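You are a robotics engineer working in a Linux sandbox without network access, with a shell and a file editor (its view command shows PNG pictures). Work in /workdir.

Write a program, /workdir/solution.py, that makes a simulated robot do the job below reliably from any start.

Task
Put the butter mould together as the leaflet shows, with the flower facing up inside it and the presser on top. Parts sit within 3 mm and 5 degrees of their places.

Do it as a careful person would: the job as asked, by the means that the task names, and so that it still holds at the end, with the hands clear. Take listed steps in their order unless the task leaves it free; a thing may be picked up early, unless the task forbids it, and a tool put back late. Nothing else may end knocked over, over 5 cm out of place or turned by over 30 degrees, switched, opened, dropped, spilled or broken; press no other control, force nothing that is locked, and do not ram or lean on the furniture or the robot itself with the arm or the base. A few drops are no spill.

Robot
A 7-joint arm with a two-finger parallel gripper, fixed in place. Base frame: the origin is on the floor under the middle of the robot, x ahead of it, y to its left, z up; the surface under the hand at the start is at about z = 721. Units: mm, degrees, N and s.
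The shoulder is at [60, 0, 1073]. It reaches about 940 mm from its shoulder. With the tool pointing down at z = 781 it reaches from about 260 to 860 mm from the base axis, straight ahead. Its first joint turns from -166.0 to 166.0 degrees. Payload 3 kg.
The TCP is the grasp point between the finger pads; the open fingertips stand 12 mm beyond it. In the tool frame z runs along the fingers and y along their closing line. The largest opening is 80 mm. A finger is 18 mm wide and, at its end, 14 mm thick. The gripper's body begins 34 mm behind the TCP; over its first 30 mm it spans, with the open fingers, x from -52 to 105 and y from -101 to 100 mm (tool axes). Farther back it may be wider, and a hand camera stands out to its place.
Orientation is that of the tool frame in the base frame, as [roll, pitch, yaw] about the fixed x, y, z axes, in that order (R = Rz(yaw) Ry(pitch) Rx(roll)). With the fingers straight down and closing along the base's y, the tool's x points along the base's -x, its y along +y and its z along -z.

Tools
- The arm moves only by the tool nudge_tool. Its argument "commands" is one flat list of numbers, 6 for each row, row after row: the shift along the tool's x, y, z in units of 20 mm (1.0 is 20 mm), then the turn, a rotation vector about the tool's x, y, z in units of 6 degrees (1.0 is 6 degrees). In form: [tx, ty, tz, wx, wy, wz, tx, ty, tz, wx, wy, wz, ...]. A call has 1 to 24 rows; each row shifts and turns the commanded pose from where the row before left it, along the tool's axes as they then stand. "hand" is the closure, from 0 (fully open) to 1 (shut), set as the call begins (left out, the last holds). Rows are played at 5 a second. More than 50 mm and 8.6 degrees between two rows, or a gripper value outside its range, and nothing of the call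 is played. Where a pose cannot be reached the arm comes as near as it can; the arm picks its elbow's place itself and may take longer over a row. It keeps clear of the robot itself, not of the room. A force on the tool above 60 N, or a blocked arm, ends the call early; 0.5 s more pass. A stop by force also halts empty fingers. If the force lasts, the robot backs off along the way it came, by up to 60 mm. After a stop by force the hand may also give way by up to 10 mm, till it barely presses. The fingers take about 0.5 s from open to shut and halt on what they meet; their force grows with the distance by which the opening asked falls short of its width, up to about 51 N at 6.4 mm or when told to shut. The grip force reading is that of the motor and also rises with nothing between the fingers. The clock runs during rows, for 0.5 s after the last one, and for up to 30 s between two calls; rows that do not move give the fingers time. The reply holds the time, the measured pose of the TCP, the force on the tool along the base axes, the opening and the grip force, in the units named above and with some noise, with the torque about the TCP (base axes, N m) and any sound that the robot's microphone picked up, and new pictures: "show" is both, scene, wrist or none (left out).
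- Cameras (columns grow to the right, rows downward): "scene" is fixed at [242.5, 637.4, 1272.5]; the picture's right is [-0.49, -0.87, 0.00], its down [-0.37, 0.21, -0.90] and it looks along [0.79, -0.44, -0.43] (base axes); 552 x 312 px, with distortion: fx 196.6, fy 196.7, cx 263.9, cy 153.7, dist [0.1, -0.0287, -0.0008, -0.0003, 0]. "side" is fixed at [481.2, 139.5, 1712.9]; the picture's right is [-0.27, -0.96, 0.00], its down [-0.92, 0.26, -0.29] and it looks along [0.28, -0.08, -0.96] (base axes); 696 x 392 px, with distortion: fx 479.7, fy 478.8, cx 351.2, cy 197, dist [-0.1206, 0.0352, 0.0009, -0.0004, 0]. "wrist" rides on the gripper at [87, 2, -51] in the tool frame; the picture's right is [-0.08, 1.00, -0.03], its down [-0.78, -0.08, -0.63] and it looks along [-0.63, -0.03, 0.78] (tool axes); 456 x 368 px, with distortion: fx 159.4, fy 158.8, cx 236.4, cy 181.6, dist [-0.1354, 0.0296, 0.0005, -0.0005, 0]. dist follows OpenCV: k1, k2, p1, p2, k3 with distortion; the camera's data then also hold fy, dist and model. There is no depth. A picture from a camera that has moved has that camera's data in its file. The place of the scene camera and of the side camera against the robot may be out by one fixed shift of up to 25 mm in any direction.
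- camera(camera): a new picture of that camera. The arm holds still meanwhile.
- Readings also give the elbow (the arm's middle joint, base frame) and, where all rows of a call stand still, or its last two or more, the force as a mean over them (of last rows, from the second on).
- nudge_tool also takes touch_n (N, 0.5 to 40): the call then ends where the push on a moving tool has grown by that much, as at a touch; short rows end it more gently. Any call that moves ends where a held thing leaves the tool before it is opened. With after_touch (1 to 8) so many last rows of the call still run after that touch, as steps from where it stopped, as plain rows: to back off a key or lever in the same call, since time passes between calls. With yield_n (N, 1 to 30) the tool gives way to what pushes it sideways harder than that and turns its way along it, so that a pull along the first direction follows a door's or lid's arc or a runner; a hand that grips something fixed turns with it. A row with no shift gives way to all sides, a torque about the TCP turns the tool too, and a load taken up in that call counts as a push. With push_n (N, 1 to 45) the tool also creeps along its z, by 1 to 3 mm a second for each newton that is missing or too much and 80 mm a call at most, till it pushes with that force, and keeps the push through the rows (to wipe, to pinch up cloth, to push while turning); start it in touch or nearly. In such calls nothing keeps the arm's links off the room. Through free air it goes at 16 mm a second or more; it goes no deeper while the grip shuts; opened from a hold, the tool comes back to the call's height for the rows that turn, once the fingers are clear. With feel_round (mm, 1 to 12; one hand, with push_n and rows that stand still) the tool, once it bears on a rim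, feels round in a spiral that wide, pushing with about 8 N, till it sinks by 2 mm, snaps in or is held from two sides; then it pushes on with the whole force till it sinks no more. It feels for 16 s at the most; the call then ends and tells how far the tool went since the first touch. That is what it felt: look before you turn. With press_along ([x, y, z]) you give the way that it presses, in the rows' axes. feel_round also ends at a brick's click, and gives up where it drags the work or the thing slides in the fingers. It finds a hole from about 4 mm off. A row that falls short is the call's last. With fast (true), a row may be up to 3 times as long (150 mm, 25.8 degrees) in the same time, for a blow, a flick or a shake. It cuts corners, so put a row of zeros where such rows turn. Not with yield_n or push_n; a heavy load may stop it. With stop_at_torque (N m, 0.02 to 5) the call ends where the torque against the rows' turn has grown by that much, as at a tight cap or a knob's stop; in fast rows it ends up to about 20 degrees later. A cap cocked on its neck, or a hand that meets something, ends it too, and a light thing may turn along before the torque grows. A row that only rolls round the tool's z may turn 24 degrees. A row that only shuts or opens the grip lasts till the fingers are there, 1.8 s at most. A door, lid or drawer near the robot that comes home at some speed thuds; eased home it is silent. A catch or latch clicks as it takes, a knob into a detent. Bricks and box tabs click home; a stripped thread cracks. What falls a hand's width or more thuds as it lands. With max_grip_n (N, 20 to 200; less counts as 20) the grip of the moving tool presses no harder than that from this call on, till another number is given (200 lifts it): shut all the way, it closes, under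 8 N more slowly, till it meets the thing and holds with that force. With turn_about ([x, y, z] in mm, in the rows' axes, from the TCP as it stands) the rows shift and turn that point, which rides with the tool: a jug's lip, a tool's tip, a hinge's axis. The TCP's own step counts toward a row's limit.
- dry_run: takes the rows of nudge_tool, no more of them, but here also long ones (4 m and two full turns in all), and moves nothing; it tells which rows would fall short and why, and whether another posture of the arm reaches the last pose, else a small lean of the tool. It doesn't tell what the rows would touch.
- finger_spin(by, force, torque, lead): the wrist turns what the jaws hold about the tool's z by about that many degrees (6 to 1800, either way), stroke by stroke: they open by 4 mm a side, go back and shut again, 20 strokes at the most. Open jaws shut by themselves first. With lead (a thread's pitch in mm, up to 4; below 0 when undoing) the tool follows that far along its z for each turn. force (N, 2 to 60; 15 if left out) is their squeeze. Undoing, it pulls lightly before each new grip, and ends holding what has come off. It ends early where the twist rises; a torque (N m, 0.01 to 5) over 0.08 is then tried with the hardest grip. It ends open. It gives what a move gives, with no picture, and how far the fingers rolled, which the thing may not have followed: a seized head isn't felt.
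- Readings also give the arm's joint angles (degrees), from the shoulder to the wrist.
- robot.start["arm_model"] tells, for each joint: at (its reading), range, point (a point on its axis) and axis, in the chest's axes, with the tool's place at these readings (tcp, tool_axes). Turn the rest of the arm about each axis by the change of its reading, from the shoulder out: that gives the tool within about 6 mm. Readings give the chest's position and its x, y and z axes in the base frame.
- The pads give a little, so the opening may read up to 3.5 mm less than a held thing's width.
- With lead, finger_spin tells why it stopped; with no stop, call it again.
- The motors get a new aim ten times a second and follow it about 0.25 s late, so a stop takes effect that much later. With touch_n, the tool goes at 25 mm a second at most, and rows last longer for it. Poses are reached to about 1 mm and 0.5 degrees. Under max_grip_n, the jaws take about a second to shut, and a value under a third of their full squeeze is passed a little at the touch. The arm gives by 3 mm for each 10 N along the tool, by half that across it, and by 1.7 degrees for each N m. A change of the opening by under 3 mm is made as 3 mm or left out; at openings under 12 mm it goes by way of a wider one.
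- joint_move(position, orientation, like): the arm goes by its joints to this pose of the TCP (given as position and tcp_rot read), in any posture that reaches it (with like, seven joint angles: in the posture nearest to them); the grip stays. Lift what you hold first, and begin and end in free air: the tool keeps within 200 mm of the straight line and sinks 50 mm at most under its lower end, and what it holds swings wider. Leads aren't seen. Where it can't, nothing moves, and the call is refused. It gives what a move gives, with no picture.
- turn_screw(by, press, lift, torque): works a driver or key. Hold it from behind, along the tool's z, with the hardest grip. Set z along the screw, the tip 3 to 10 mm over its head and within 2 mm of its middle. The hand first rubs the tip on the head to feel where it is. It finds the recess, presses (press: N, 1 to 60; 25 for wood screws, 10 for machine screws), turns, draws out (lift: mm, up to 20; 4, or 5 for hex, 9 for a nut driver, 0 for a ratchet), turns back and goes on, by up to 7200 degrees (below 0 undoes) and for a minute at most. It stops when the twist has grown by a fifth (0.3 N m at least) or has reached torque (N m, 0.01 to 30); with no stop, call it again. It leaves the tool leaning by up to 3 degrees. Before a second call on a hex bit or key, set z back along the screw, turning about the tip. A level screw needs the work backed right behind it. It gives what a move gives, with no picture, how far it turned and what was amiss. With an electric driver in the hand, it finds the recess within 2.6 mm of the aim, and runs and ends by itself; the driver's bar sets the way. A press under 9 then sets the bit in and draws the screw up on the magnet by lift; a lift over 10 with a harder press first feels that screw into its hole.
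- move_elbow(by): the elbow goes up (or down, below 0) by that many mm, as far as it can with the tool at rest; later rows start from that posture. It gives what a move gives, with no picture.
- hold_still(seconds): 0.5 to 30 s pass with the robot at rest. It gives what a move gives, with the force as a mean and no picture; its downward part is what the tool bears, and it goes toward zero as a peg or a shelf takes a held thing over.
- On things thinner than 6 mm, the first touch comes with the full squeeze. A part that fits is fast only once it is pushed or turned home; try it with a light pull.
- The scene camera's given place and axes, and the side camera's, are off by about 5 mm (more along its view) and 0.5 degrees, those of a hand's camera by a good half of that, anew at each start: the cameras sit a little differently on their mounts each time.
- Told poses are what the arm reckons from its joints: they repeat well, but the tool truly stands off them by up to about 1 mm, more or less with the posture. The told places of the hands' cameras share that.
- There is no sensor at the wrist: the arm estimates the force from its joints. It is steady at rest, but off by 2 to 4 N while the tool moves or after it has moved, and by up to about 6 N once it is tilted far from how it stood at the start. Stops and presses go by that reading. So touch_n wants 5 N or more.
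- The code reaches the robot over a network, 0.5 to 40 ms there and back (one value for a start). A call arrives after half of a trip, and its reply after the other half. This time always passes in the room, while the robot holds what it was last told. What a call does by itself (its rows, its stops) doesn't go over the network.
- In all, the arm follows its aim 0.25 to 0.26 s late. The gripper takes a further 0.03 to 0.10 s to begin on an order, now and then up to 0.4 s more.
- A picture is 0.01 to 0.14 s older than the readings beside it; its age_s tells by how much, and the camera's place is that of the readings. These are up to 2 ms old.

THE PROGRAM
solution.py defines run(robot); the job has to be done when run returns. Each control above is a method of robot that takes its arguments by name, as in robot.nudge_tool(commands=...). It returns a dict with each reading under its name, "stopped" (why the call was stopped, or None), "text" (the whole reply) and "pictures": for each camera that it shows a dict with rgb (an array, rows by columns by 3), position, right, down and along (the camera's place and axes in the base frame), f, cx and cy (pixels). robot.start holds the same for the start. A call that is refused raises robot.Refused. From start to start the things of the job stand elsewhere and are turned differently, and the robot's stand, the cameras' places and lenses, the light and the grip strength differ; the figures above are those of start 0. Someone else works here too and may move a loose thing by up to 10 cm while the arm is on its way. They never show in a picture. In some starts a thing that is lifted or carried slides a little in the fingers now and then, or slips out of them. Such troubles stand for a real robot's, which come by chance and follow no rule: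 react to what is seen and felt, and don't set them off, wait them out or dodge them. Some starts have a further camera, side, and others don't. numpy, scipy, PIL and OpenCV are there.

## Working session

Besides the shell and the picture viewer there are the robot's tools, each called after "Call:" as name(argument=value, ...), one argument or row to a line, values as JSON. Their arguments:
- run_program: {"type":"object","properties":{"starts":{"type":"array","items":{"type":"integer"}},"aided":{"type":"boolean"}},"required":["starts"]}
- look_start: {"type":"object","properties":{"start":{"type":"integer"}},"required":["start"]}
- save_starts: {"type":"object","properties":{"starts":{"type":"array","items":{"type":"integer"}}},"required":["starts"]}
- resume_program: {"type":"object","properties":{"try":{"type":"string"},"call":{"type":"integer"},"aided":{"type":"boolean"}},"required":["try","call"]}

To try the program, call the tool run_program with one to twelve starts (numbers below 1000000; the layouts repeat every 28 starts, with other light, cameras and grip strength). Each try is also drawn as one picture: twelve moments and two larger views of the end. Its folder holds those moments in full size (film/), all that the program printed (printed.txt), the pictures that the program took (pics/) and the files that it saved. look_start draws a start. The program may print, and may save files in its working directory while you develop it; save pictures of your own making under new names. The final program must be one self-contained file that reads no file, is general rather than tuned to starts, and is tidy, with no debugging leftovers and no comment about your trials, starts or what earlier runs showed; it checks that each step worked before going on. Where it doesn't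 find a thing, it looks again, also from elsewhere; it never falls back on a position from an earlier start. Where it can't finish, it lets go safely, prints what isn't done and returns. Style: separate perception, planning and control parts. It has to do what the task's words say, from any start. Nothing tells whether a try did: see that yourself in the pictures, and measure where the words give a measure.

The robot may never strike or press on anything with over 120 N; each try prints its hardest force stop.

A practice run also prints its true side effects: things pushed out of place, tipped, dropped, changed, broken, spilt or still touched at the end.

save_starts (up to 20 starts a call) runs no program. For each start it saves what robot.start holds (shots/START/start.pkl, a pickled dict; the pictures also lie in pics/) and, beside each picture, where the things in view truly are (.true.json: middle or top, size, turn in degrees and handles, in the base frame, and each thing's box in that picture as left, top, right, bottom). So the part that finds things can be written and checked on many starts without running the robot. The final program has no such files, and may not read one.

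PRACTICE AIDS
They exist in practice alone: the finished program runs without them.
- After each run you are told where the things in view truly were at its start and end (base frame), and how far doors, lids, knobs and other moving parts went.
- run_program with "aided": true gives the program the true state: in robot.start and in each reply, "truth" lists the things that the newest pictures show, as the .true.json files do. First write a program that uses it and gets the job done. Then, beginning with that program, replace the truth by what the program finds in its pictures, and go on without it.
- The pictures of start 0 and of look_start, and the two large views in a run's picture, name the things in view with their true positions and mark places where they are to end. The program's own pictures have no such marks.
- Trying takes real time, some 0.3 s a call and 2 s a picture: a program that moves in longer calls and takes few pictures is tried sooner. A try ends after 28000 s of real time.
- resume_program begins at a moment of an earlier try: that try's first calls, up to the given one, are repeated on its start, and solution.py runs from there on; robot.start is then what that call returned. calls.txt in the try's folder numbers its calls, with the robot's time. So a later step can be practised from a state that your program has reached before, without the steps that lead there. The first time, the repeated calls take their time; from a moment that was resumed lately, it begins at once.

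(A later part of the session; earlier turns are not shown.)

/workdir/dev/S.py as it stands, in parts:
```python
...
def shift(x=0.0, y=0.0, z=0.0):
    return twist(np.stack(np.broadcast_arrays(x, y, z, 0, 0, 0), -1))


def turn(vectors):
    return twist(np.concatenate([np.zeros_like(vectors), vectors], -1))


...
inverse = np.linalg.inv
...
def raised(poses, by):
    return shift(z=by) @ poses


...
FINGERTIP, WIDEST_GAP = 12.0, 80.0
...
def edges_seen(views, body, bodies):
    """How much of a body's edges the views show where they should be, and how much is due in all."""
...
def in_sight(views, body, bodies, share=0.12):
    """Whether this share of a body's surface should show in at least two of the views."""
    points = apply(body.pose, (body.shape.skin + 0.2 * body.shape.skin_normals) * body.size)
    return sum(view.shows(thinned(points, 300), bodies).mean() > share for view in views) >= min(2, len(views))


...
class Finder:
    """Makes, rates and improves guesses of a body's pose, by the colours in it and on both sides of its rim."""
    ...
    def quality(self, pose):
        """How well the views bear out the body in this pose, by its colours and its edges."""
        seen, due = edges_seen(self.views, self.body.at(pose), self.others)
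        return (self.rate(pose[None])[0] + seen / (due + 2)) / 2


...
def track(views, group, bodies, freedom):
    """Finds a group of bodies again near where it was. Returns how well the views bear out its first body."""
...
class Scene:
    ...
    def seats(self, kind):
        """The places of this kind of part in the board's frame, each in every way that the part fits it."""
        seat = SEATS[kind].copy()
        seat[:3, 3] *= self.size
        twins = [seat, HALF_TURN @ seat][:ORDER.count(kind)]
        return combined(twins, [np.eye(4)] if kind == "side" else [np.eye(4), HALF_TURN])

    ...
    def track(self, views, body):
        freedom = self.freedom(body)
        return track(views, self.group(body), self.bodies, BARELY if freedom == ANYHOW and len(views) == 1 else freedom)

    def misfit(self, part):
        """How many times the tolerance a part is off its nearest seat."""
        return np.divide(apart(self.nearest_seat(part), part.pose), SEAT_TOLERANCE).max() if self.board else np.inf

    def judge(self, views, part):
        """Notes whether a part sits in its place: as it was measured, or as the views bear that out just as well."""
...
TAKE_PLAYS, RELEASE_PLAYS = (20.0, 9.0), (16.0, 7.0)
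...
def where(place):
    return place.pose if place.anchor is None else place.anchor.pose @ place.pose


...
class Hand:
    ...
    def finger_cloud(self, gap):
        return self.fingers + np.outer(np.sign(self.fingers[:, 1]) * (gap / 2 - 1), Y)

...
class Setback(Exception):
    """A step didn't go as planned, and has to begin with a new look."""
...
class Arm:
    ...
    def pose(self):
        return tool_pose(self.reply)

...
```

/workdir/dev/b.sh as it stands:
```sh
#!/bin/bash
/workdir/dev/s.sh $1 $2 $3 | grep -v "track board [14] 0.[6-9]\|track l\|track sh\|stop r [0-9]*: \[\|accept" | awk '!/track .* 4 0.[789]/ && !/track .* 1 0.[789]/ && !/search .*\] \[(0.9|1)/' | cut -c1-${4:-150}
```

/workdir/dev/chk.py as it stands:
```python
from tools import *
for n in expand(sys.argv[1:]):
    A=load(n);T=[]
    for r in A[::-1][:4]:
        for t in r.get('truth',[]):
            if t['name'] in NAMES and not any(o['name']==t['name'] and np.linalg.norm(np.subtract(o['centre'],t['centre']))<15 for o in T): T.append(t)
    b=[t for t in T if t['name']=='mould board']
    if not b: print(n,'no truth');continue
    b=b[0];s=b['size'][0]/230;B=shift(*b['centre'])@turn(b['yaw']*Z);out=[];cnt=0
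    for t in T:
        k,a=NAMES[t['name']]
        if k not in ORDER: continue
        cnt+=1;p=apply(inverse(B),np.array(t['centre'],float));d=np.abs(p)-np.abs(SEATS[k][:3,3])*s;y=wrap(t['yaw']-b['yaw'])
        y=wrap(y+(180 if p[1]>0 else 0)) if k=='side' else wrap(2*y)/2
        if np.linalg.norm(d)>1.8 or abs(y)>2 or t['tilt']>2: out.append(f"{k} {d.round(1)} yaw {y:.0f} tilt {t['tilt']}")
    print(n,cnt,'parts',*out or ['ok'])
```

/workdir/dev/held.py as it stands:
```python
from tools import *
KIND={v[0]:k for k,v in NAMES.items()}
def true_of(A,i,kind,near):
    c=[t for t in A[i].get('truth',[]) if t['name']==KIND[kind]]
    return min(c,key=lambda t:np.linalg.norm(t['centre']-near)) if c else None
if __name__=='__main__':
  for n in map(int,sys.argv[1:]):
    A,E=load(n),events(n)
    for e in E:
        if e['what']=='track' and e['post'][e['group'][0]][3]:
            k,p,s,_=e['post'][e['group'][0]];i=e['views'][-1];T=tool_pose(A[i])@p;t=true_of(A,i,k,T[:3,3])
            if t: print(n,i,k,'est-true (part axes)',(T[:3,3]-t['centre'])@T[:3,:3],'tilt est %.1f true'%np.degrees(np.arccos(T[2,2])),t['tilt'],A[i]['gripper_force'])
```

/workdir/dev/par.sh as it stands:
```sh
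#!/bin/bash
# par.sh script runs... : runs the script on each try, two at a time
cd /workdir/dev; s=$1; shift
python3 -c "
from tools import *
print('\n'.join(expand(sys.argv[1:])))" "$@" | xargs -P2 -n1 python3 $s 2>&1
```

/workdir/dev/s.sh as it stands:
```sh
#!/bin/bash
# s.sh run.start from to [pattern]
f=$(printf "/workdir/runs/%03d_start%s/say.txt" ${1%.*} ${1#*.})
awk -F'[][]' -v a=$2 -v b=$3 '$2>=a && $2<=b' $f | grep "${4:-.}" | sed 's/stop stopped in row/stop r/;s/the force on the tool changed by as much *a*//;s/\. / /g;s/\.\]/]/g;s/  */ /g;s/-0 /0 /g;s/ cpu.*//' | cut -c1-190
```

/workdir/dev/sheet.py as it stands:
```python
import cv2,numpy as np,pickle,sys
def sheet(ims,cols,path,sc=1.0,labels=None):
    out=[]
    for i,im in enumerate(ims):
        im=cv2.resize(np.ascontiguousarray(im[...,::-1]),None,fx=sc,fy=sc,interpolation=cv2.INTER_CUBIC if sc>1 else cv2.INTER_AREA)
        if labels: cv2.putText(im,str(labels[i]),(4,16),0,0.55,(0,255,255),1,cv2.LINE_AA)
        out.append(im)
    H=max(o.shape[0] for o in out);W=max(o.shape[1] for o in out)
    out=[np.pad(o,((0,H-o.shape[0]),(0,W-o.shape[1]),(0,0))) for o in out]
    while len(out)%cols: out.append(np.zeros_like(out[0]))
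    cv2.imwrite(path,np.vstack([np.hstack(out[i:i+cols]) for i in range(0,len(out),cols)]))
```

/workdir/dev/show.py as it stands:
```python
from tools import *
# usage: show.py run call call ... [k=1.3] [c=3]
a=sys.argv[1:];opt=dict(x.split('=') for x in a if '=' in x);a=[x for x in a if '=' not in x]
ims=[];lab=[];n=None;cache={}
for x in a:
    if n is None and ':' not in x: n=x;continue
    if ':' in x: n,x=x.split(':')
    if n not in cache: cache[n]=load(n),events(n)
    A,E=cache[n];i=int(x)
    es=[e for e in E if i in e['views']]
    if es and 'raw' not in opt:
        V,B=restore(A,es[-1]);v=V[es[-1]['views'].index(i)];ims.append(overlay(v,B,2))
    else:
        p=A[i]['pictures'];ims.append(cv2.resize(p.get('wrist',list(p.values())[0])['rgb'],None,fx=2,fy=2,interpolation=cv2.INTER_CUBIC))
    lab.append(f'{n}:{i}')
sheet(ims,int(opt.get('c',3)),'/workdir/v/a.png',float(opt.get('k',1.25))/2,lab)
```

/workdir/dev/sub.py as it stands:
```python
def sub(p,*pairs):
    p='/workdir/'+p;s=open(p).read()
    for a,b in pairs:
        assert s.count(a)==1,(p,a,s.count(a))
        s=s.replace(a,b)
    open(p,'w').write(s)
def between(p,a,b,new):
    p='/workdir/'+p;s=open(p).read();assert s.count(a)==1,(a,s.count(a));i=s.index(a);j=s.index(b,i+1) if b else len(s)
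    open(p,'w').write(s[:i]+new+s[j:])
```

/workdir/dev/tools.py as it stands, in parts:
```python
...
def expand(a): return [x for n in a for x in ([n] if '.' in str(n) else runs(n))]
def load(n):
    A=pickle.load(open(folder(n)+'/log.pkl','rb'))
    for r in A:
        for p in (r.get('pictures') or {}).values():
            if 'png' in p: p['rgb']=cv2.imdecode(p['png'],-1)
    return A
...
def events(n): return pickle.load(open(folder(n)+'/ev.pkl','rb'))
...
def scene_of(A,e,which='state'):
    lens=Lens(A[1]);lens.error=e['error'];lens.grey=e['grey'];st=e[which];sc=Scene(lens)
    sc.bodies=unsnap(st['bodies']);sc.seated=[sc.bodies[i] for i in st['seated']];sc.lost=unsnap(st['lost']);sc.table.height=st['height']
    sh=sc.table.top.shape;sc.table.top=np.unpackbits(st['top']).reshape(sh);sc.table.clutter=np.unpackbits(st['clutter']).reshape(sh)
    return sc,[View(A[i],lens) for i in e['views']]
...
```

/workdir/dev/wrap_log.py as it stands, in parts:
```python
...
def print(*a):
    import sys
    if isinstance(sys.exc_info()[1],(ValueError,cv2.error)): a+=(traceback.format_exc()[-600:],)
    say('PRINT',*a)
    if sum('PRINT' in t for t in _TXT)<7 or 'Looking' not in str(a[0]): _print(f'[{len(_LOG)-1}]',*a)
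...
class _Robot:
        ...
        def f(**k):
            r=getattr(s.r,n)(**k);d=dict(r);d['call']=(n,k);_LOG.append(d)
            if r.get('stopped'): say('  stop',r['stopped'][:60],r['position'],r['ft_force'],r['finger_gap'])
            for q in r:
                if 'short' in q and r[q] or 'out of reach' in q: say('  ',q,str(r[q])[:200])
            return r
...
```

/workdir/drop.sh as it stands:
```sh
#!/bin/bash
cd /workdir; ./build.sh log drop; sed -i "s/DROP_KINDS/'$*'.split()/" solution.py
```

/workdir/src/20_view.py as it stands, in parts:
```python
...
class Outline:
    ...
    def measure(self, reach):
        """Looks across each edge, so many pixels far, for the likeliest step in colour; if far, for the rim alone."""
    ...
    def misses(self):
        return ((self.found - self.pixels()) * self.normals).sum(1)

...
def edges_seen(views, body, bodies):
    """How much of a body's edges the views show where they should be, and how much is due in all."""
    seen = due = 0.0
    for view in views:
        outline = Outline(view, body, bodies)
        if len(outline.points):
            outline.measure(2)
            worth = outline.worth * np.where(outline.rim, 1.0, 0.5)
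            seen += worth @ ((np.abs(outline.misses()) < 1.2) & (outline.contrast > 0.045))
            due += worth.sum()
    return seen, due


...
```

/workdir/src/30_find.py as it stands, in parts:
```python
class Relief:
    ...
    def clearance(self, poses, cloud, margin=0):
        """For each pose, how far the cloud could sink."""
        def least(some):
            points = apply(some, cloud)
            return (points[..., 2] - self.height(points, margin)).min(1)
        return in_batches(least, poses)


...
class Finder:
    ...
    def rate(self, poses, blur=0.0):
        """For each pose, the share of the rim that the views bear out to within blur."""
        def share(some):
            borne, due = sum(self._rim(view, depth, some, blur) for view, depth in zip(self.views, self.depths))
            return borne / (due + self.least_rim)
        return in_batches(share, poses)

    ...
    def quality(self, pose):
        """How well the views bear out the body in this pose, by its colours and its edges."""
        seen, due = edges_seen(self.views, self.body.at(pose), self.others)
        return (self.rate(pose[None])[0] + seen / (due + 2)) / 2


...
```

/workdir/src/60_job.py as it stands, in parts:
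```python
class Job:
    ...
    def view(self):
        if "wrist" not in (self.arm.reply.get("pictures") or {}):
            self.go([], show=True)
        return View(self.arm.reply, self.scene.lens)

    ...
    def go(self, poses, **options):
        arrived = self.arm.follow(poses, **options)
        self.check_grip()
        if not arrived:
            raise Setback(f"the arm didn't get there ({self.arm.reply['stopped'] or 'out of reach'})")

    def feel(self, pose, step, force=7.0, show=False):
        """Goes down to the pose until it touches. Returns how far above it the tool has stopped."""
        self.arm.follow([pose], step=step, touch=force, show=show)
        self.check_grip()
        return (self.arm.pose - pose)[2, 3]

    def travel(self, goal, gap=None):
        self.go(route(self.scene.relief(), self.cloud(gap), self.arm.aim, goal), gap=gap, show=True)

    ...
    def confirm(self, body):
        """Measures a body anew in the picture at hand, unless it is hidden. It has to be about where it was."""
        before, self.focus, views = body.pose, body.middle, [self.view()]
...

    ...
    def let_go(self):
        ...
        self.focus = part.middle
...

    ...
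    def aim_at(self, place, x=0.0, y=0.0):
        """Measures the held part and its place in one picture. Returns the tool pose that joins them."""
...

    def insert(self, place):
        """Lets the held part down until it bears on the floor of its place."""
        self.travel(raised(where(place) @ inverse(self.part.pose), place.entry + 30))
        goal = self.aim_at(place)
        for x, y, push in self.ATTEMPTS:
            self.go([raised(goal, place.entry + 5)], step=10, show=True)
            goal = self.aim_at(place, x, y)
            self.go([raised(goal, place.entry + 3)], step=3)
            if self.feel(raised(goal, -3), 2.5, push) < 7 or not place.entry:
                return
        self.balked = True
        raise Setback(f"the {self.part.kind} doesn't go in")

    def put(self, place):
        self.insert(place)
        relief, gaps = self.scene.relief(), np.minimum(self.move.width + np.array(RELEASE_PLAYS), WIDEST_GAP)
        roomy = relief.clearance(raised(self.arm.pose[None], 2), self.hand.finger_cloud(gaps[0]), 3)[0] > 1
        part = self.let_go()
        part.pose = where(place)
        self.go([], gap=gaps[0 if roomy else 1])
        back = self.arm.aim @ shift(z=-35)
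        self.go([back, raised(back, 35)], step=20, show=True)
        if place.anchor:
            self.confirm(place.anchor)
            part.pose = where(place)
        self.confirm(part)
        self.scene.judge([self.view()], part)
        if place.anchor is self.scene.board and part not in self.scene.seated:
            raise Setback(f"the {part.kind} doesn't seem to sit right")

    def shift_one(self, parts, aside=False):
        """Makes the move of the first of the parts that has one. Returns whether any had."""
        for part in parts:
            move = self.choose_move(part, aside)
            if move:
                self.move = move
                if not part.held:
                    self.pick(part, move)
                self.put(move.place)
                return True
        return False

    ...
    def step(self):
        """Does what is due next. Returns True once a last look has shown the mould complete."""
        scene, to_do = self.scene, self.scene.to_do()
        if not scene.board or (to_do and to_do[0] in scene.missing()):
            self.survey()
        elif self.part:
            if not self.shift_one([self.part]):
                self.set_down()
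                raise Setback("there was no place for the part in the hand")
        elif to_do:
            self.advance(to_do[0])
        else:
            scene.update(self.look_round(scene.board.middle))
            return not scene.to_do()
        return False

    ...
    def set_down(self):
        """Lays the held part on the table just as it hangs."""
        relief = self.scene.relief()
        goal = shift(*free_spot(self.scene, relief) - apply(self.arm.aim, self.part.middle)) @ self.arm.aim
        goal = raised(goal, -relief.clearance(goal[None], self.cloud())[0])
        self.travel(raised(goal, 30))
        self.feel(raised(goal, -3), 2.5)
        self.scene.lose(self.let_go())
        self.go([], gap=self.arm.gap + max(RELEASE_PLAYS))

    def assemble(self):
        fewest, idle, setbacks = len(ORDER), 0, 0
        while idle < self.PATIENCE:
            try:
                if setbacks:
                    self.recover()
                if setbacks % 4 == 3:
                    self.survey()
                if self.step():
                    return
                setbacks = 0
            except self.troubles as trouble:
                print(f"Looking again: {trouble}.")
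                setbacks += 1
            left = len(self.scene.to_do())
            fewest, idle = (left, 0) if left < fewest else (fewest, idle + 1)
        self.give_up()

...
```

```bash
cd /workdir && python3 - <<'E'
import sys;sys.path.insert(0,'dev')
from sub import *
sub('src/20_view.py',
('''            outline.measure(2)
            worth = outline.worth * np.where(outline.rim, 1.0, 0.5)
            seen += worth @ ((np.abs(outline.misses()) < 1.2) & (outline.contrast > 0.045))
''','''            reach = np.clip(1.5 * view.lens.focal[0] / np.linalg.norm(view.eye - body.middle), 2, 4)
            outline.measure(reach)
            worth = outline.worth * np.where(outline.rim, 1.0, 0.5)
            seen += worth @ ((np.abs(outline.misses()) < 0.6 * reach) & (outline.contrast > 0.045))
'''))
sub('src/30_find.py',("(self.rate(pose[None])[0] + seen","(self.rate(pose[None], 1.2)[0] + seen"))
between('src/60_job.py','    def insert(','    def shift_one(','''    def insert(self, place):
        """Lets the held part down until it bears on the floor of its place. Returns how far above that it has stopped."""
        self.travel(raised(where(place) @ inverse(self.part.pose), place.entry + 30))
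        goal, self.balked = self.aim_at(place), True
        for x, y, push in self.ATTEMPTS:
            self.go([raised(goal, place.entry + 5)], step=10, show=True)
            goal = self.aim_at(place, x, y)
            self.go([raised(goal, place.entry + 3)], step=3)
            proud = self.feel(raised(goal, -3), 2.5, push) - 3
            if proud < 4 or not place.entry:
                return proud
        raise Setback(f"the {self.part.kind} doesn't go in")

    def withdraw(self, relief):
        """Opens the fingers as far as there is room, and draws them back off the part."""
        gaps = np.minimum(self.move.width + np.array(RELEASE_PLAYS), WIDEST_GAP)
        roomy = relief.clearance(raised(self.arm.pose[None], 2), self.hand.finger_cloud(gaps[0]), 3)[0] > 1
        self.go([], gap=gaps[0 if roomy else 1])
        back = self.arm.aim @ shift(z=-35)
        self.go([back, raised(back, 35)], step=20, show=True)

    def put(self, place):
        proud, relief = self.insert(place), self.scene.relief()
        part = self.let_go()
        part.pose = where(place)
        self.withdraw(relief)
        if place.anchor:
            self.confirm(place.anchor)
            part.pose = where(place)
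        self.confirm(part)
        self.scene.judge([self.view()], part)
        if place.anchor is self.scene.board and (proud > 2.5 or part not in self.scene.seated):
            raise Setback(f"the {part.kind} doesn't seem to sit right")

''')
sub('src/60_job.py',
("        self.go([], gap=self.arm.gap + max(RELEASE_PLAYS))\n","        self.withdraw(relief)\n"),
('''        """Lays the held part on the table just as it hangs."""
''','''        """Lays the held part, if there is one, on the table just as it hangs."""
        if not self.part:
            return
'''),
('''                if setbacks % 4 == 3:
''','''                if setbacks % 4 == 3:
                    self.set_down()
'''),
('''            if self.part:
                self.set_down()
            self.go([raised(self.arm.aim, 80)], step=10)
''','''            self.set_down()
            self.go([raised(self.arm.aim, 80)], step=10)
'''))
E
./drop.sh plate yoke presser
```

```text
1890 solution.py
```

Call:
run_program(
  starts=[28,29,31,32,51,42],
  aided=true,
)

```text
start 28: the program ran to its end; ended at 478 s after 181 calls; force stops 0; side effects: none; picture: runs/014_start28/film.png
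truly, at the start (base frame, mm): mould board middle [689.0, 40.0, 731.0], turned -72.0 degrees; mould side middle [745.0, 292.0, 758.0], turned 145.0 degrees; mould end middle [833.0, -127.0, 753.0], turned 82.0 degrees; mould yoke middle [574.0, -147.0, 741.0], turned -100.0 degrees; mould side middle [777.0, 339.0, 758.0], turned -35.0 degrees; mould end middle [825.0, -183.0, 753.0], turned 82.0 degrees; mould yoke middle [731.0, -135.0, 741.0], turned 157.0 degrees; flower plate middle [813.0, 147.0, 728.0], turned 172.0 degrees; butter presser middle [888.0, 10.0, 759.0], turned 82.0 degrees
truly, at the end (base frame, mm): mould board middle [689.0, 40.0, 731.0], turned -72.0 degrees; mould side middle [662.0, 32.0, 763.0], turned -72.0 degrees; mould end middle [705.0, -9.0, 768.0], turned 108.0 degrees; mould yoke middle [710.0, -26.0, 788.0], turned -72.0 degrees; mould side middle [717.0, 50.0, 763.0], turned 108.0 degrees; mould end middle [673.0, 90.0, 768.0], turned -72.0 degrees; mould yoke middle [668.0, 108.0, 788.0], turned 108.0 degrees; flower plate middle [690.0, 40.0, 749.0], turned 108.0 degrees; butter presser middle [690.0, 42.0, 795.0], turned 108.0 degrees; long drying stand middle [761.0, 316.0, 729.0], turned -35.0 degrees; short drying stand middle [830.0, -155.0, 729.0], turned -98.0 degrees; butter mould leaflet middle [1042.0, 40.0, 850.0], turned -87.0 degrees
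[14] Looking again: the plate is not where it was.
[29] Looking again: the plate has slipped out of the fingers.
[119] Looking again: the yoke has slipped out of the fingers.
calls 182 cpu 83

start 29: the program ran to its end; ended at 467 s after 190 calls; force stops 0; side effects: none; picture: runs/014_start29/film.png
truly, at the start (base frame, mm): mould board middle [673.0, 125.0, 722.0], turned -104.0 degrees; mould side middle [726.0, 275.0, 748.0], turned 163.0 degrees; mould end middle [698.0, -113.0, 743.0], turned 104.0 degrees; mould yoke middle [733.0, -261.0, 731.0], turned 100.0 degrees; mould side middle [743.0, 329.0, 748.0], turned -17.0 degrees; mould end middle [711.0, -168.0, 743.0], turned 104.0 degrees; mould yoke middle [531.0, -57.0, 731.0], turned -21.0 degrees; flower plate middle [531.0, 126.0, 719.0], turned 82.0 degrees; butter presser middle [861.0, 183.0, 750.0], turned 162.0 degrees; short drying stand middle [704.0, -140.0, 720.0], turned -76.0 degrees
truly, at the end (base frame, mm): mould board middle [672.0, 125.0, 722.0], turned -104.0 degrees; mould side middle [644.0, 132.0, 753.0], turned -104.0 degrees; mould end middle [659.0, 75.0, 758.0], turned 76.0 degrees; mould yoke middle [689.0, 193.0, 778.0], turned -104.0 degrees; mould side middle [700.0, 118.0, 753.0], turned 76.0 degrees; mould end middle [685.0, 175.0, 758.0], turned 76.0 degrees; mould yoke middle [655.0, 57.0, 778.0], turned 76.0 degrees; flower plate middle [672.0, 126.0, 739.0], turned 76.0 degrees; butter presser middle [671.0, 126.0, 785.0], turned -104.0 degrees; long drying stand middle [735.0, 304.0, 720.0], turned -18.0 degrees; short drying stand middle [704.0, -140.0, 720.0], turned -76.0 degrees; butter mould leaflet middle [1036.0,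 141.0, 846.0], turned -94.0 degrees
[20] Looking again: the plate has slipped out of the fingers.
[104] Looking again: the yoke has slipped out of the fingers.
[167] Looking again: the presser has slipped out of the fingers.
calls 191 cpu 78

start 31: the program ran to its end; ended at 877 s after 351 calls; force stops 0; side effects: none; picture: runs/014_start31/film.png
truly, at the start (base frame, mm): mould board middle [573.0, 88.0, 738.0], turned -172.0 degrees; mould side middle [655.0, 250.0, 764.0], turned 176.0 degrees; mould end middle [822.0, -75.0, 760.0], turned 125.0 degrees; mould yoke middle [706.0, -38.0, 747.0], turned -79.0 degrees; mould side middle [659.0, 307.0, 764.0], turned -4.0 degrees; mould end middle [855.0, -121.0, 760.0], turned 126.0 degrees; mould yoke middle [498.0, -101.0, 747.0], turned 87.0 degrees; flower plate middle [847.0, 247.0, 735.0], turned 144.0 degrees; butter presser middle [859.0, 84.0, 766.0], turned 175.0 degrees; long drying stand middle [657.0, 278.0, 736.0], turned -4.0 degrees
truly, at the end (base frame, mm): mould board middle [573.0, 87.0, 738.0], turned -172.0 degrees; mould side middle [658.0, 253.0, 764.0], turned -4.0 degrees; mould end middle [823.0, -74.0, 760.0], turned 126.0 degrees; mould yoke middle [495.0, -176.0, 747.0], turned 50.0 degrees; mould side middle [660.0, 309.0, 764.0], turned 176.0 degrees; mould end middle [856.0, -121.0, 760.0], turned 126.0 degrees; mould yoke middle [376.0, 339.0, 747.0], turned 130.0 degrees; flower plate middle [593.0, 6.0, 746.0], turned -172.0 degrees; butter presser middle [435.0, -350.0, 766.0], turned 120.0 degrees; short drying stand middle [839.0, -98.0, 736.0], turned -54.0 degrees; long drying stand middle [659.0, 281.0, 736.0], turned -4.0 degrees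; stoneware butter crock middle [706.0, -416.0, 778.0], turned -74.0 degrees
[21] Looking again: the plate has slipped out of the fingers.
[109] Looking again: the yoke has slipped out of the fingers.
[143] Looking again: the yoke is not where it was.
[351] Not done: plate, side, side, end, end, yoke, yoke, presser
calls 352 cpu 158

start 32: the program ran to its end; ended at 436 s after 173 calls; force stops 0; side effects: none; picture: runs/014_start32/film.png
truly, at the start (base frame, mm): mould board middle [715.0, 89.0, 722.0], turned -68.0 degrees; mould side middle [649.0, 288.0, 748.0], turned -156.0 degrees; mould end middle [811.0, -78.0, 743.0], turned 95.0 degrees; mould yoke middle [841.0, 246.0, 731.0], turned -108.0 degrees; mould side middle [626.0, 338.0, 748.0], turned 24.0 degrees; mould end middle [816.0, -133.0, 743.0], turned 95.0 degrees; mould yoke middle [543.0, 77.0, 731.0], turned -27.0 degrees; flower plate middle [862.0, 88.0, 719.0], turned 7.0 degrees; butter presser middle [594.0, -184.0, 749.0], turned -60.0 degrees
truly, at the end (base frame, mm): mould board middle [716.0, 89.0, 722.0], turned -68.0 degrees; mould side middle [690.0, 79.0, 753.0], turned -68.0 degrees; mould end middle [736.0, 42.0, 758.0], turned 113.0 degrees; mould yoke middle [689.0, 154.0, 777.0], turned 113.0 degrees; mould side middle [743.0, 101.0, 753.0], turned 112.0 degrees; mould end middle [697.0, 137.0, 758.0], turned 112.0 degrees; mould yoke middle [743.0, 25.0, 777.0], turned -67.0 degrees; flower plate middle [717.0, 89.0, 739.0], turned -68.0 degrees; butter presser middle [717.0, 89.0, 785.0], turned 113.0 degrees; short drying stand middle [813.0, -106.0, 720.0], turned -85.0 degrees; butter mould leaflet middle [1032.0, 143.0, 854.0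], turned -86.0 degrees; long drying stand middle [637.0, 313.0, 720.0], turned 24.0 degrees; stoneware butter crock middle [1040.0, -240.0, 775.0], turned -43.0 degrees
[20] Looking again: the plate has slipped out of the fingers.
[100] Looking again: the yoke has slipped out of the fingers.
[139] Looking again: the presser has slipped out of the fingers.
calls 174 cpu 69

start 51: the program ran to its end; ended at 629 s after 262 calls; force stops 0; side effects: none; picture: runs/014_start51/film.png
truly, at the start (base frame, mm): mould board middle [545.0, 345.0, 730.0], turned 107.0 degrees; mould side middle [556.0, 587.0, 758.0], turned 179.0 degrees; mould end middle [680.0, 154.0, 753.0], turned 55.0 degrees; mould yoke middle [553.0, 94.0, 740.0], turned 179.0 degrees; mould side middle [557.0, 647.0, 758.0], turned -1.0 degrees; mould end middle [646.0, 105.0, 753.0], turned 55.0 degrees; mould yoke middle [430.0, 98.0, 740.0], turned 168.0 degrees; flower plate middle [722.0, 411.0, 727.0], turned -62.0 degrees; butter presser middle [733.0, 230.0, 760.0], turned -116.0 degrees; stoneware butter crock middle [688.0, -183.0, 767.0], turned -47.0 degrees; short drying stand middle [663.0, 129.0, 728.0], turned -125.0 degrees
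truly, at the end (base frame, mm): mould board middle [541.0, 344.0, 730.0], turned 107.0 degrees; mould side middle [571.0, 353.0, 764.0], turned 107.0 degrees; mould end middle [557.0, 291.0, 769.0], turned 107.0 degrees; mould yoke middle [563.0, 272.0, 790.0], turned 107.0 degrees; mould side middle [512.0, 335.0, 764.0], turned -73.0 degrees; mould end middle [525.0, 396.0, 769.0], turned 107.0 degrees; mould yoke middle [519.0, 415.0, 790.0], turned 107.0 degrees; flower plate middle [540.0, 344.0, 749.0], turned 107.0 degrees; butter presser middle [542.0, 343.0, 798.0], turned -73.0 degrees; short drying stand middle [663.0, 129.0, 728.0], turned -125.0 degrees; butter mould leaflet middle [898.0, 468.0, 845.0], turned -81.0 degrees; long drying stand middle [556.0, 617.0, 728.0], turned -1.0 degrees
[22] Looking again: the plate has slipped out of the fingers.
[32] Looking again: something is in the way to the plate.
[110] Looking again: the yoke has slipped out of the fingers.
[154] Looking again: the yoke doesn't go in.
calls 263 cpu 91

start 42: the program ran to its end; ended at 175 s after 74 calls; force stops 0; side effects: none; picture: runs/014_start42/film.png
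truly, at the start (base frame, mm): mould board middle [603.0, 117.0, 725.0], turned 134.0 degrees; mould side middle [599.0, 355.0, 751.0], turned 178.0 degrees; mould end middle [818.0, -45.0, 746.0], turned 124.0 degrees; mould yoke middle [758.0, -196.0, 734.0], turned -27.0 degrees; mould side middle [601.0, 410.0, 751.0], turned -2.0 degrees; mould end middle [849.0, -92.0, 746.0], turned 124.0 degrees; mould yoke middle [513.0, -64.0, 734.0], turned 40.0 degrees; flower plate middle [830.0, 241.0, 722.0], turned -126.0 degrees; butter presser middle [777.0, 59.0, 753.0], turned 92.0 degrees
truly, at the end (base frame, mm): mould board middle [603.0, 117.0, 725.0], turned 134.0 degrees; mould side middle [599.0, 355.0, 751.0], turned 178.0 degrees; mould end middle [818.0, -45.0, 746.0], turned 124.0 degrees; mould yoke middle [758.0, -196.0, 734.0], turned -27.0 degrees; mould side middle [601.0, 410.0, 751.0], turned -2.0 degrees; mould end middle [849.0, -92.0, 746.0], turned 124.0 degrees; mould yoke middle [513.0, -64.0, 734.0], turned 40.0 degrees; flower plate middle [331.0, 395.0, 722.0], turned -164.0 degrees; butter presser middle [777.0, 59.0, 753.0], turned 92.0 degrees; long drying stand middle [600.0, 383.0, 723.0], turned -2.0 degrees; stoneware butter crock middle [654.0, 651.0, 778.0], turned -117.0 degrees
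[20] Looking again: the plate has slipped out of the fingers.
[45] Looking again: the arm didn't get there (out of reach).
[47] Looking again: the arm didn't get there (out of reach).
[49] Looking again: the arm didn't get there (out of reach).
[51] Looking again: the arm didn't get there (out of reach).
[74] Not done: plate, side, side, end, end, yoke, yoke, presser
calls 75 cpu 39
```

```bash
cd /workdir && python3 dev/chk.py 14; dev/b.sh 14.31 175 225| sed 's/ open .* to / to /'; echo; dev/b.sh 14.42 20 56 220
```

```text
14.28 8 parts presser [1.6 1.6 0.1] yaw 0 tilt 0
14.29 8 parts ok
14.31 8 parts side [107.3 123.2  -6.2] yaw 168 tilt 0 end [173.  194.2 -15. ] yaw -62 tilt 0 yoke [ 42.8 249.6 -47.9] yaw 42 tilt 0 side [117.  178.3  -6.2] yaw -12 tilt 0 end [199.2 245.4 -15. ] yaw -62 tilt 0 yoke [ 88.9 277.  -47.9] yaw -58 tilt 0 plate [  8.5  83.  -10. ] yaw 0 tilt 35 presser [197.5 413.5 -36.5] yaw -68 tilt 0
14.32 8 parts ok
14.42 9 parts side [174.  133.7  -5.5] yaw 44 tilt 0 end [214.9  42.1 -15.1] yaw -10 tilt 0 yoke [263.4 105.9 -46.6] yaw 19 tilt 0 side [212.2 173.4  -5.5] yaw -136 tilt 0 end [270.3  31.8 -15.1] yaw -10 tilt 0 yoke [ -1.8 190.5 -46.6] yaw 86 tilt 0 plate [388.9   2.5 -14.6] yaw 62 tilt 0 presser [162.6  84.9 -35. ] yaw -42 tilt 0 plate [389.5   8.9   1.4] yaw 66 tilt 27
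14.51 8 parts ok
[183] let go yoke [-0.4 -0.4 -0.3 -0.1 0.1 0.1] [ 9 15 3 144 -36 27 -53]
[186] MOVE presser [861 87 766] up [0 0 1] grip [ 0 0 23] [ 0 -1 -0] lean 15 15 to board [ 0 0 1]
[191] PRINT DROP presser 9 24
[194] let go presser [-180.1 31.3 81 11 -11 56.1] [ -1 36 10 94 -10 47 -51]
[194] PRINT Looking again: the presser has slipped out of the fingers.
[199] search presser [779 65 766] [0 0 1] [0.83 0.82 0.78]
[199] UPDATE todo 2 missing []
[199] NOMOVE end [511 85 775] [0 0 1]
[200] MOVE yoke [503 78 795] up [0 0 1] grip [0 0 9] [0 1 0] lean 15 15 to None [0 0 1]
[204] PRINT Looking again: something is in the way to the yoke.
[209] UPDATE todo 2 missing []
[209] NOMOVE end [511 85 775] [0 0 1]
[210] MOVE yoke [502 78 795] up [0 0 1] grip [0 0 9] [0 1 0] lean 15 15 to None [0 0 1]
[214] PRINT Looking again: something is in the way to the yoke.
[219] UPDATE todo 2 missing []

[20] let go plate [ 4.3 21.6 41.1 -0.1 -0.4 -6.6] [ 9 34 0 114 14 37 -129]
[20] PRINT Looking again: the plate has slipped out of the fingers.
[25] search side [601 410 751] [0 0.03 1 ] [0.87]
[25] search plate [724 187 722] [0 0 1] [0.87 0.86 0.81 0.79]
[25] UPDATE todo 8 missing []
[26] MOVE plate [724 187 722] up [ 0 0 -1] grip [ 3 0 -8] [0 1 0] lean 20 70 open 64 [597 38 28 93] [657 11 112 8] to None [ 1 0 0]
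[35] let go plate [-390.4 -8.6 17.1 66 -71.1 66.4] [ 55 63 -6 74 15 113 4]
[38] MOVE plate [324 392 760] up [ 1 0 0] grip [3 0 8] [ 0 -1 -0] lean 70 20 open 64 [347 25 71 0] [ 456 29 34 -154] to None [0 0 1]
[45] out of reach, approached as far as the arm can row 14 (row 14: joint 5, 6 at its end (1 is at the shoulder); short by 2.0 mm and 5.0 degrees)
[45] PRINT Looking again: the arm didn't get there (out of reach).
[46] out of reach, approached as far as the arm can row 2 (row 2: joint 5, 6 at its end (1 is at the shoulder); short by 11.0 mm and 0.0 degrees)
[47] out of reach, approached as far as the arm can row 2 (row 2: joint 5, 6 at its end (1 is at the shoulder); short by 15.0 mm and 6.0 degrees)
[47] PRINT Looking again: the arm didn't get there (out of reach).
[48] out of reach, approached as far as the arm can row 2 (row 2: joint 5, 6 at its end (1 is at the shoulder); short by 11.0 mm and 1.0 degrees)
[49] out of reach, approached as far as the arm can row 2 (row 2: joint 5, 6 at its end (1 is at the shoulder); short by 13.0 mm and 6.0 degrees)
[49] PRINT Looking again: the arm didn't get there (out of reach).
[50] out of reach, approached as far as the arm can row 2 (row 2: joint 5, 6 at its end (1 is at the shoulder); short by 11.0 mm and 1.0 degrees)
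[51] out of reach, approached as far as the arm can row 2 (row 2: joint 5, 6 at its end (1 is at the shoulder); short by 11.0 mm and 6.0 degrees)
[51] PRINT Looking again: the arm didn't get there (out of reach).
[52] out of reach, approached as far as the arm can row 2 (row 2: joint 5, 6 at its end (1 is at the shoulder); short by 11.0 mm and 1.0 degrees)
[53] out of reach, approached as far as the arm can row 2 (row 2: joint 5, 6 at its end (1 is at the shoulder); short by 10.0 mm and 5.0 degrees)
[53] PRINT Looking again: the arm didn't get there (out of reach).
[54] out of reach, approached as far as the arm can row 2 (row 2: joint 5, 6 at its end (1 is at the shoulder); short by 11.0 mm and 1.0 degrees)
[55] out of reach, approached as far as the arm can row 2 (row 2: joint 5, 6 at its end (1 is at the shoulder); short by 8.0 mm and 5.0 degrees)
[55] PRINT Looking again: the arm didn't get there (out of reach).
[56] out of reach, approached as far as the arm can row 2 (row 2: joint 5, 6 at its end (1 is at the shoulder); short by 12.0 mm and 1.0 degrees)
```

```bash
cd /workdir/dev && ./s.sh 14.31 195 199; ./s.sh 14.31 226 400 "MOVE\|PRINT" | sed 's/ open .* to / to /' | cut -c1-120 | tail -14; python3 - <<'E'
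from tools import *
A=load('14.42')
for i in (25,38,39,40,43,44,45,46,47):
    r=A[i];print(i,r['call'][0],len(r['call'][1].get('commands',[]))//6,r.get('position'),r.get('joint angles'),[ (t['centre'],t['tilt']) for t in r.get('truth',[]) if t['name']=='flower plate'])
A=load('14.31')
print([(t['name'][6:],t['centre'],t['tilt'],t['yaw']) for t in A[199]['truth'] if 'mould ' in t['name']])
E
python3 show.py 14.31 196 197 198 199 k=1.5 c=2
```

```text
[199] track board 4 0.91 [ 0.9 -0.5 0 0 0 0 ]
[199] track long stand 4 0.91 [ 0.2 0.1 0 0 0 0.1]
[199] track short stand 4 0.92 [-0.4 0.5 0 0 0 -0.1]
[199] track side 4 0.90 [ 0 0 0 -0.1 0.1 -0.1]
[199] track side 4 0.85 [-0.1 0.1 -0.1 0.1 0.1 0 ]
[199] track end 4 0.92 [ -5.5 -10.3 -0.1 0 0 -6.4]
[199] track yoke 4 0.82 [ 0.1 -0.4 -0.8 1.9 1.6 1.1]
[199] track plate 4 0.89 [-0.2 -0.4 0 0 0 -0.8]
[199] search presser [779 65 766] [0 0 1] [0.83 0.82 0.78]
[199] accept presser [779 65 766] [0 0 1] False
[199] UPDATE todo 2 missing []
[199] NOMOVE end [511 85 775] [0 0 1]
[298] PRINT Looking again: the plate is not where it was.
[303] NOMOVE plate [593 7 746] [0 -0.63 0.77]
[304] MOVE end [522 81 775] up [0 0 1] grip [15 0 14] [ 0 -1 -0] lean 15 15 to short stand [ 0 0 1]
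[315] NOMOVE plate [593 7 746] [0 -0.63 0.77]
[316] MOVE side [570 117 771] up [0 0 1] grip [ 0 0 18] [0 1 0] lean 5 5 to long stand [0 0 1]
[328] NOMOVE plate [593 7 746] [0 -0.63 0.77]
[329] MOVE presser [779 65 767] up [0 0 1] grip [ 0 0 23] [ 0 -1 0] lean 5 5 to None [0 0 1]
[340] NOMOVE plate [593 7 746] [0 -0.63 0.77]
[340] PRINT Looking again: there is no way to take the plate.
[345] NOMOVE plate [593 7 747] [-0.01 -0.62 0.78]
[345] PRINT Looking again: there is no way to take the plate.
[350] NOMOVE plate [593 7 746] [-0.01 -0.63 0.78]
[350] PRINT Looking again: there is no way to take the plate.
[351] PRINT Not done: plate, side, side, end, end, yoke, yoke, presser
25 nudge_tool 13 [656.1, 57.1, 868.6] [22.0, 32.4, -24.8, 106.4, 41.4, 62.4, 40.6] []
38 dry_run 13 None None [([325.0, 392.0, 760.0], 90)]
39 nudge_tool 24 [327.5, 394.3, 864.8] [77.4, 12.9, -27.2, 138.3, -125.9, 2.6, 6.1] [([325.0, 392.0, 760.0], 90)]
40 nudge_tool 11 [317.2, 385.3, 827.8] [80.5, 18.1, -14.9, 154.4, -153.6, 60.7, 0.5] [([325.0, 392.0, 760.0], 90)]
43 nudge_tool 2 [318.4, 385.5, 763.3] [81.5, 32.1, -13.5, 149.2, -152.5, 67.1, 6.9] [([324.0, 392.0, 760.0], 90)]
44 nudge_tool 3 [318.2, 384.8, 779.0] [81.5, 28.7, -14.1, 150.7, -153.0, 65.6, 5.6] [([325.0, 391.0, 776.0], 90)]
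45 nudge_tool 19 [326.2, 388.4, 785.9] [47.0, 39.8, 2.0, 106.7, -163.9, -32.8, 27.7] [([325.0, 391.0, 777.0], 17)]
46 nudge_tool 4 [324.6, 387.9, 794.7] [47.4, 38.2, 1.7, 107.8, -163.8, -32.8, 27.8] [([324.0, 390.0, 785.0], 18)]
47 nudge_tool 8 [323.7, 386.7, 798.5] [47.2, 37.3, 2.0, 108.5, -164.2, -32.6, 26.7] [([323.0, 389.0, 789.0], 18)]
[('board', [573.0, 87.0, 738.0], 0, -172.0), ('side', [570.0, 116.0, 770.0], 0, -172.0), ('end', [625.0, 93.0, 775.0], 0, -172.0), ('yoke', [644.0, 96.0, 795.0], 0, 8.0), ('side', [577.0, 58.0, 770.0], 0, 7.0), ('end', [522.0, 80.0, 775.0], 0, -172.0), ('yoke', [503.0, 77.0, 795.0], 0, -173.0), (' mould leaflet', [1039.0, 197.0, 862.0], 0, -92.0)]
```

View /workdir/v/a.png

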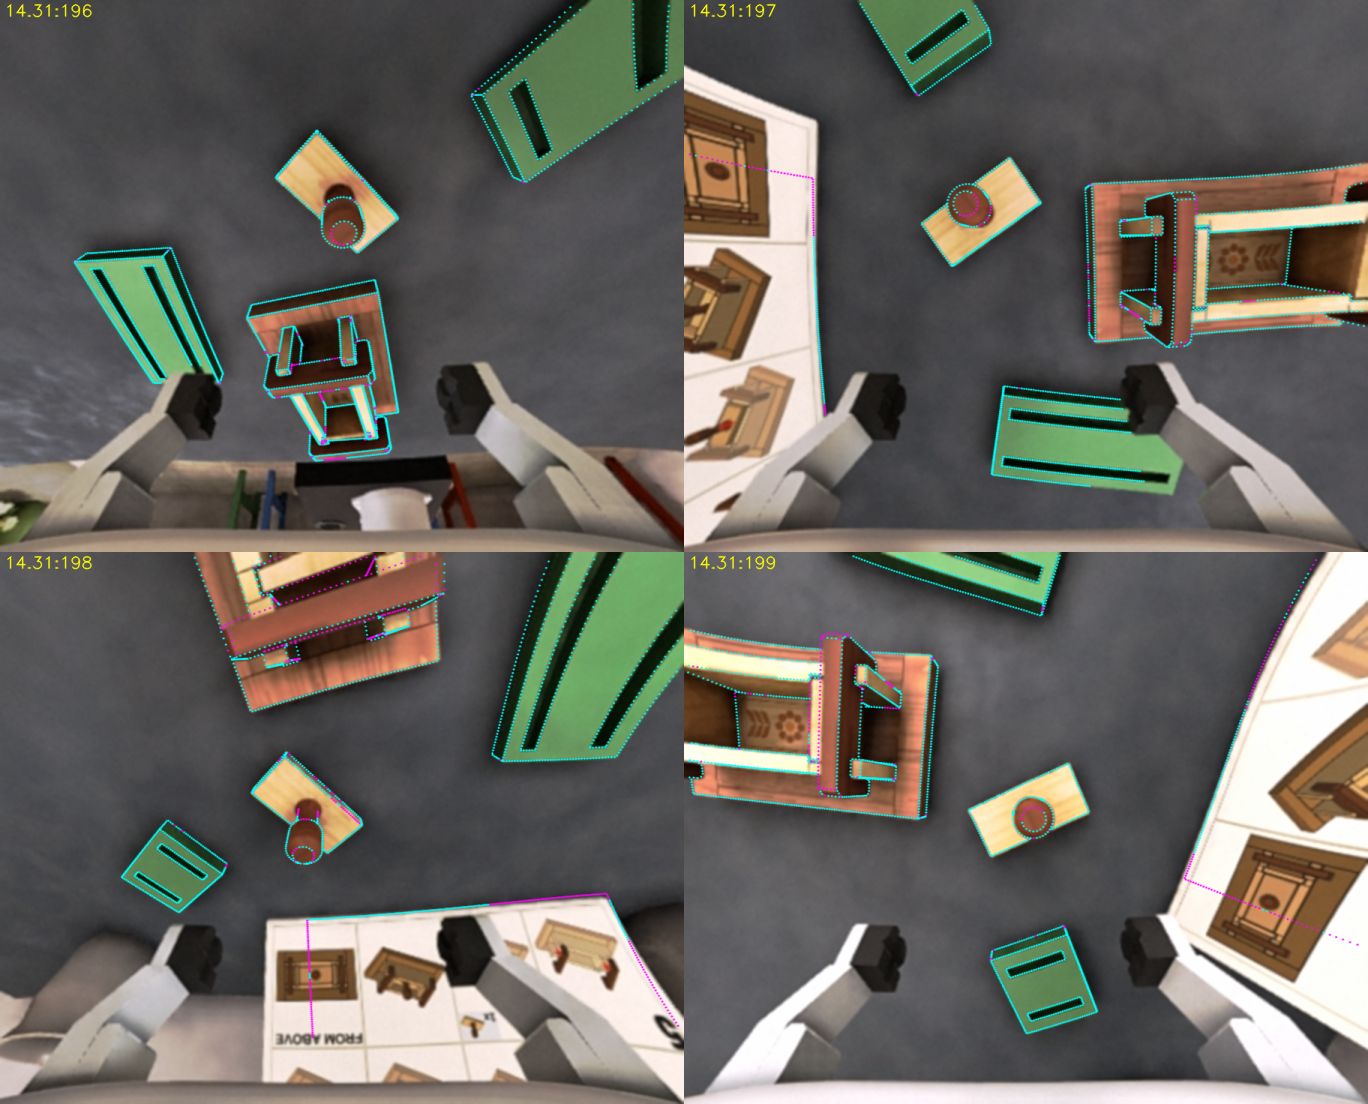

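```bash
cd /workdir/dev && cat chk.py; cat > seat.py <<'E'
from tools import *
from held import KIND
def true_misfit(A,i,p,sc):
    for j in range(i,i-5,-1):
        tr=A[j].get('truth',[]);b=[t for t in tr if t['name']=='mould board'];c=[t for t in tr if t['name']==KIND[p.kind] and np.linalg.norm(t['centre']-p.middle)<40]
        if b and c:
            b=b[0];B=shift(*b['centre'])@turn(b['yaw']*Z);return min(np.linalg.norm((B@s)[:3,3]-c[0]['centre']) for s in sc.seats(p.kind)),c[0]['tilt']
    return -1,0
out=[]
for n in expand(sys.argv[1:]):
    A,E=load(n),events(n);c=0
    for e in E:
        if e['what']!='update' or 'before' not in e or len(e['views'])!=4: continue
        sc,V=scene_of(A,e,'before')
        if not sc.seated or not in_sight(V,sc.board,sc.bodies) or c>7: continue
        c+=1
        if sc.track(V,sc.board)<.6: continue
        for p in list(sc.seated):
            if not in_sight(V,p,sc.bodies): continue
            seat=p.pose;f=Finder(V,p,sc.bodies);q0=f.quality(seat);e0=edges_seen(V,p,f.others)
            q=sc.track(V,p);e1=edges_seen(V,p,f.others);m=sc.misfit(p);p.pose=seat
            out.append((n,e['call'],p.kind,q0,q,m,*e0,*e1,*true_misfit(A,e['call'],p,sc)))
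pickle.dump(out,open(f'/tmp/seat_{sys.argv[1]}.pkl','wb'))
E
rm -f /tmp/seat_*; timeout 570 ./par.sh seat.py 10 11.20 11.22 13 14; python3 - <<'E'
import glob,pickle,numpy as np
R=[r for f in sorted(glob.glob('/tmp/seat_*')) for r in pickle.load(open(f,'rb'))];print(len(R))
for k in ('plate','side','end','yoke','presser'):
    a=np.array([r[3:] for r in R if r[2]==k]);print(k,len(a),np.quantile(a[:,0],[0,.05,.5]).round(2),np.quantile(a[:,4],[0,.05,.5]).round())
for r in R:
    if r[5]>.7 or r[3]<.6 or r[10]>2.6: print(*r[:3],'q %.2f %.2f mis %.1f e0 %.0f/%.0f e1 %.0f/%.0f true %.1f t%d'%r[3:])
E
```

```text
from tools import *
for n in expand(sys.argv[1:]):
    A=load(n);T=[]
    for r in A[::-1][:4]:
        for t in r.get('truth',[]):
            if t['name'] in NAMES and not any(o['name']==t['name'] and np.linalg.norm(np.subtract(o['centre'],t['centre']))<15 for o in T): T.append(t)
    b=[t for t in T if t['name']=='mould board']
    if not b: print(n,'no truth');continue
    b=b[0];s=b['size'][0]/230;B=shift(*b['centre'])@turn(b['yaw']*Z);out=[];cnt=0
    for t in T:
        k,a=NAMES[t['name']]
        if k not in ORDER: continue
        cnt+=1;p=apply(inverse(B),np.array(t['centre'],float));d=np.abs(p)-np.abs(SEATS[k][:3,3])*s;y=wrap(t['yaw']-b['yaw'])
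        y=wrap(y+(180 if p[1]>0 else 0)) if k=='side' else wrap(2*y)/2
        if np.linalg.norm(d)>1.8 or abs(y)>2 or t['tilt']>2: out.append(f"{k} {d.round(1)} yaw {y:.0f} tilt {t['tilt']}")
    print(n,cnt,'parts',*out or ['ok'])
255
plate 30 [0.62 0.64 0.84] [ 84. 113. 210.]
side 90 [0.34 0.75 0.86] [118. 178. 393.]
end 69 [0.55 0.68 0.82] [  9.  69. 119.]
yoke 51 [0.67 0.73 0.86] [ 92. 224. 361.]
presser 15 [0.65 0.65 0.72] [401. 421. 465.]
11.20 102 side q 0.38 0.66 mis 1.8 e0 157/503 e1 282/444 true 3.3 t7
11.20 102 end q 0.80 0.84 mis 0.9 e0 72/98 e1 70/93 true 0.8 t0
11.22 152 end q 0.74 0.82 mis 0.9 e0 81/118 e1 81/108 true 0.8 t0
13.27 114 side q 0.43 0.56 mis 2.1 e0 194/518 e1 288/576 true 35.9 t4
13.27 217 side q 0.90 0.90 mis 0.8 e0 343/367 e1 345/382 true 0.4 t0
14.28 124 end q 0.82 0.85 mis 0.7 e0 69/80 e1 67/77 true 1.3 t0
14.29 190 end q 0.84 0.89 mis 0.8 e0 89/103 e1 85/96 true 0.7 t0
14.31 114 end q 0.82 0.86 mis 0.8 e0 101/128 e1 102/125 true 1.3 t0
14.31 199 end q 0.55 0.92 mis 3.9 e0 4/9 e1 27/27 true 0.8 t0
14.31 239 plate q 0.73 0.75 mis 0.7 e0 145/187 e1 118/142 true 0.0 t0
14.51 115 end q 0.70 0.81 mis 1.0 e0 71/113 e1 85/111 true 0.6 t0
14.51 159 side q 0.34 0.84 mis 1.7 e0 151/511 e1 534/618 true 3.6 t7
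14.51 159 plate q 0.65 0.79 mis 0.7 e0 144/220 e1 125/153 true 1.0 t0
```

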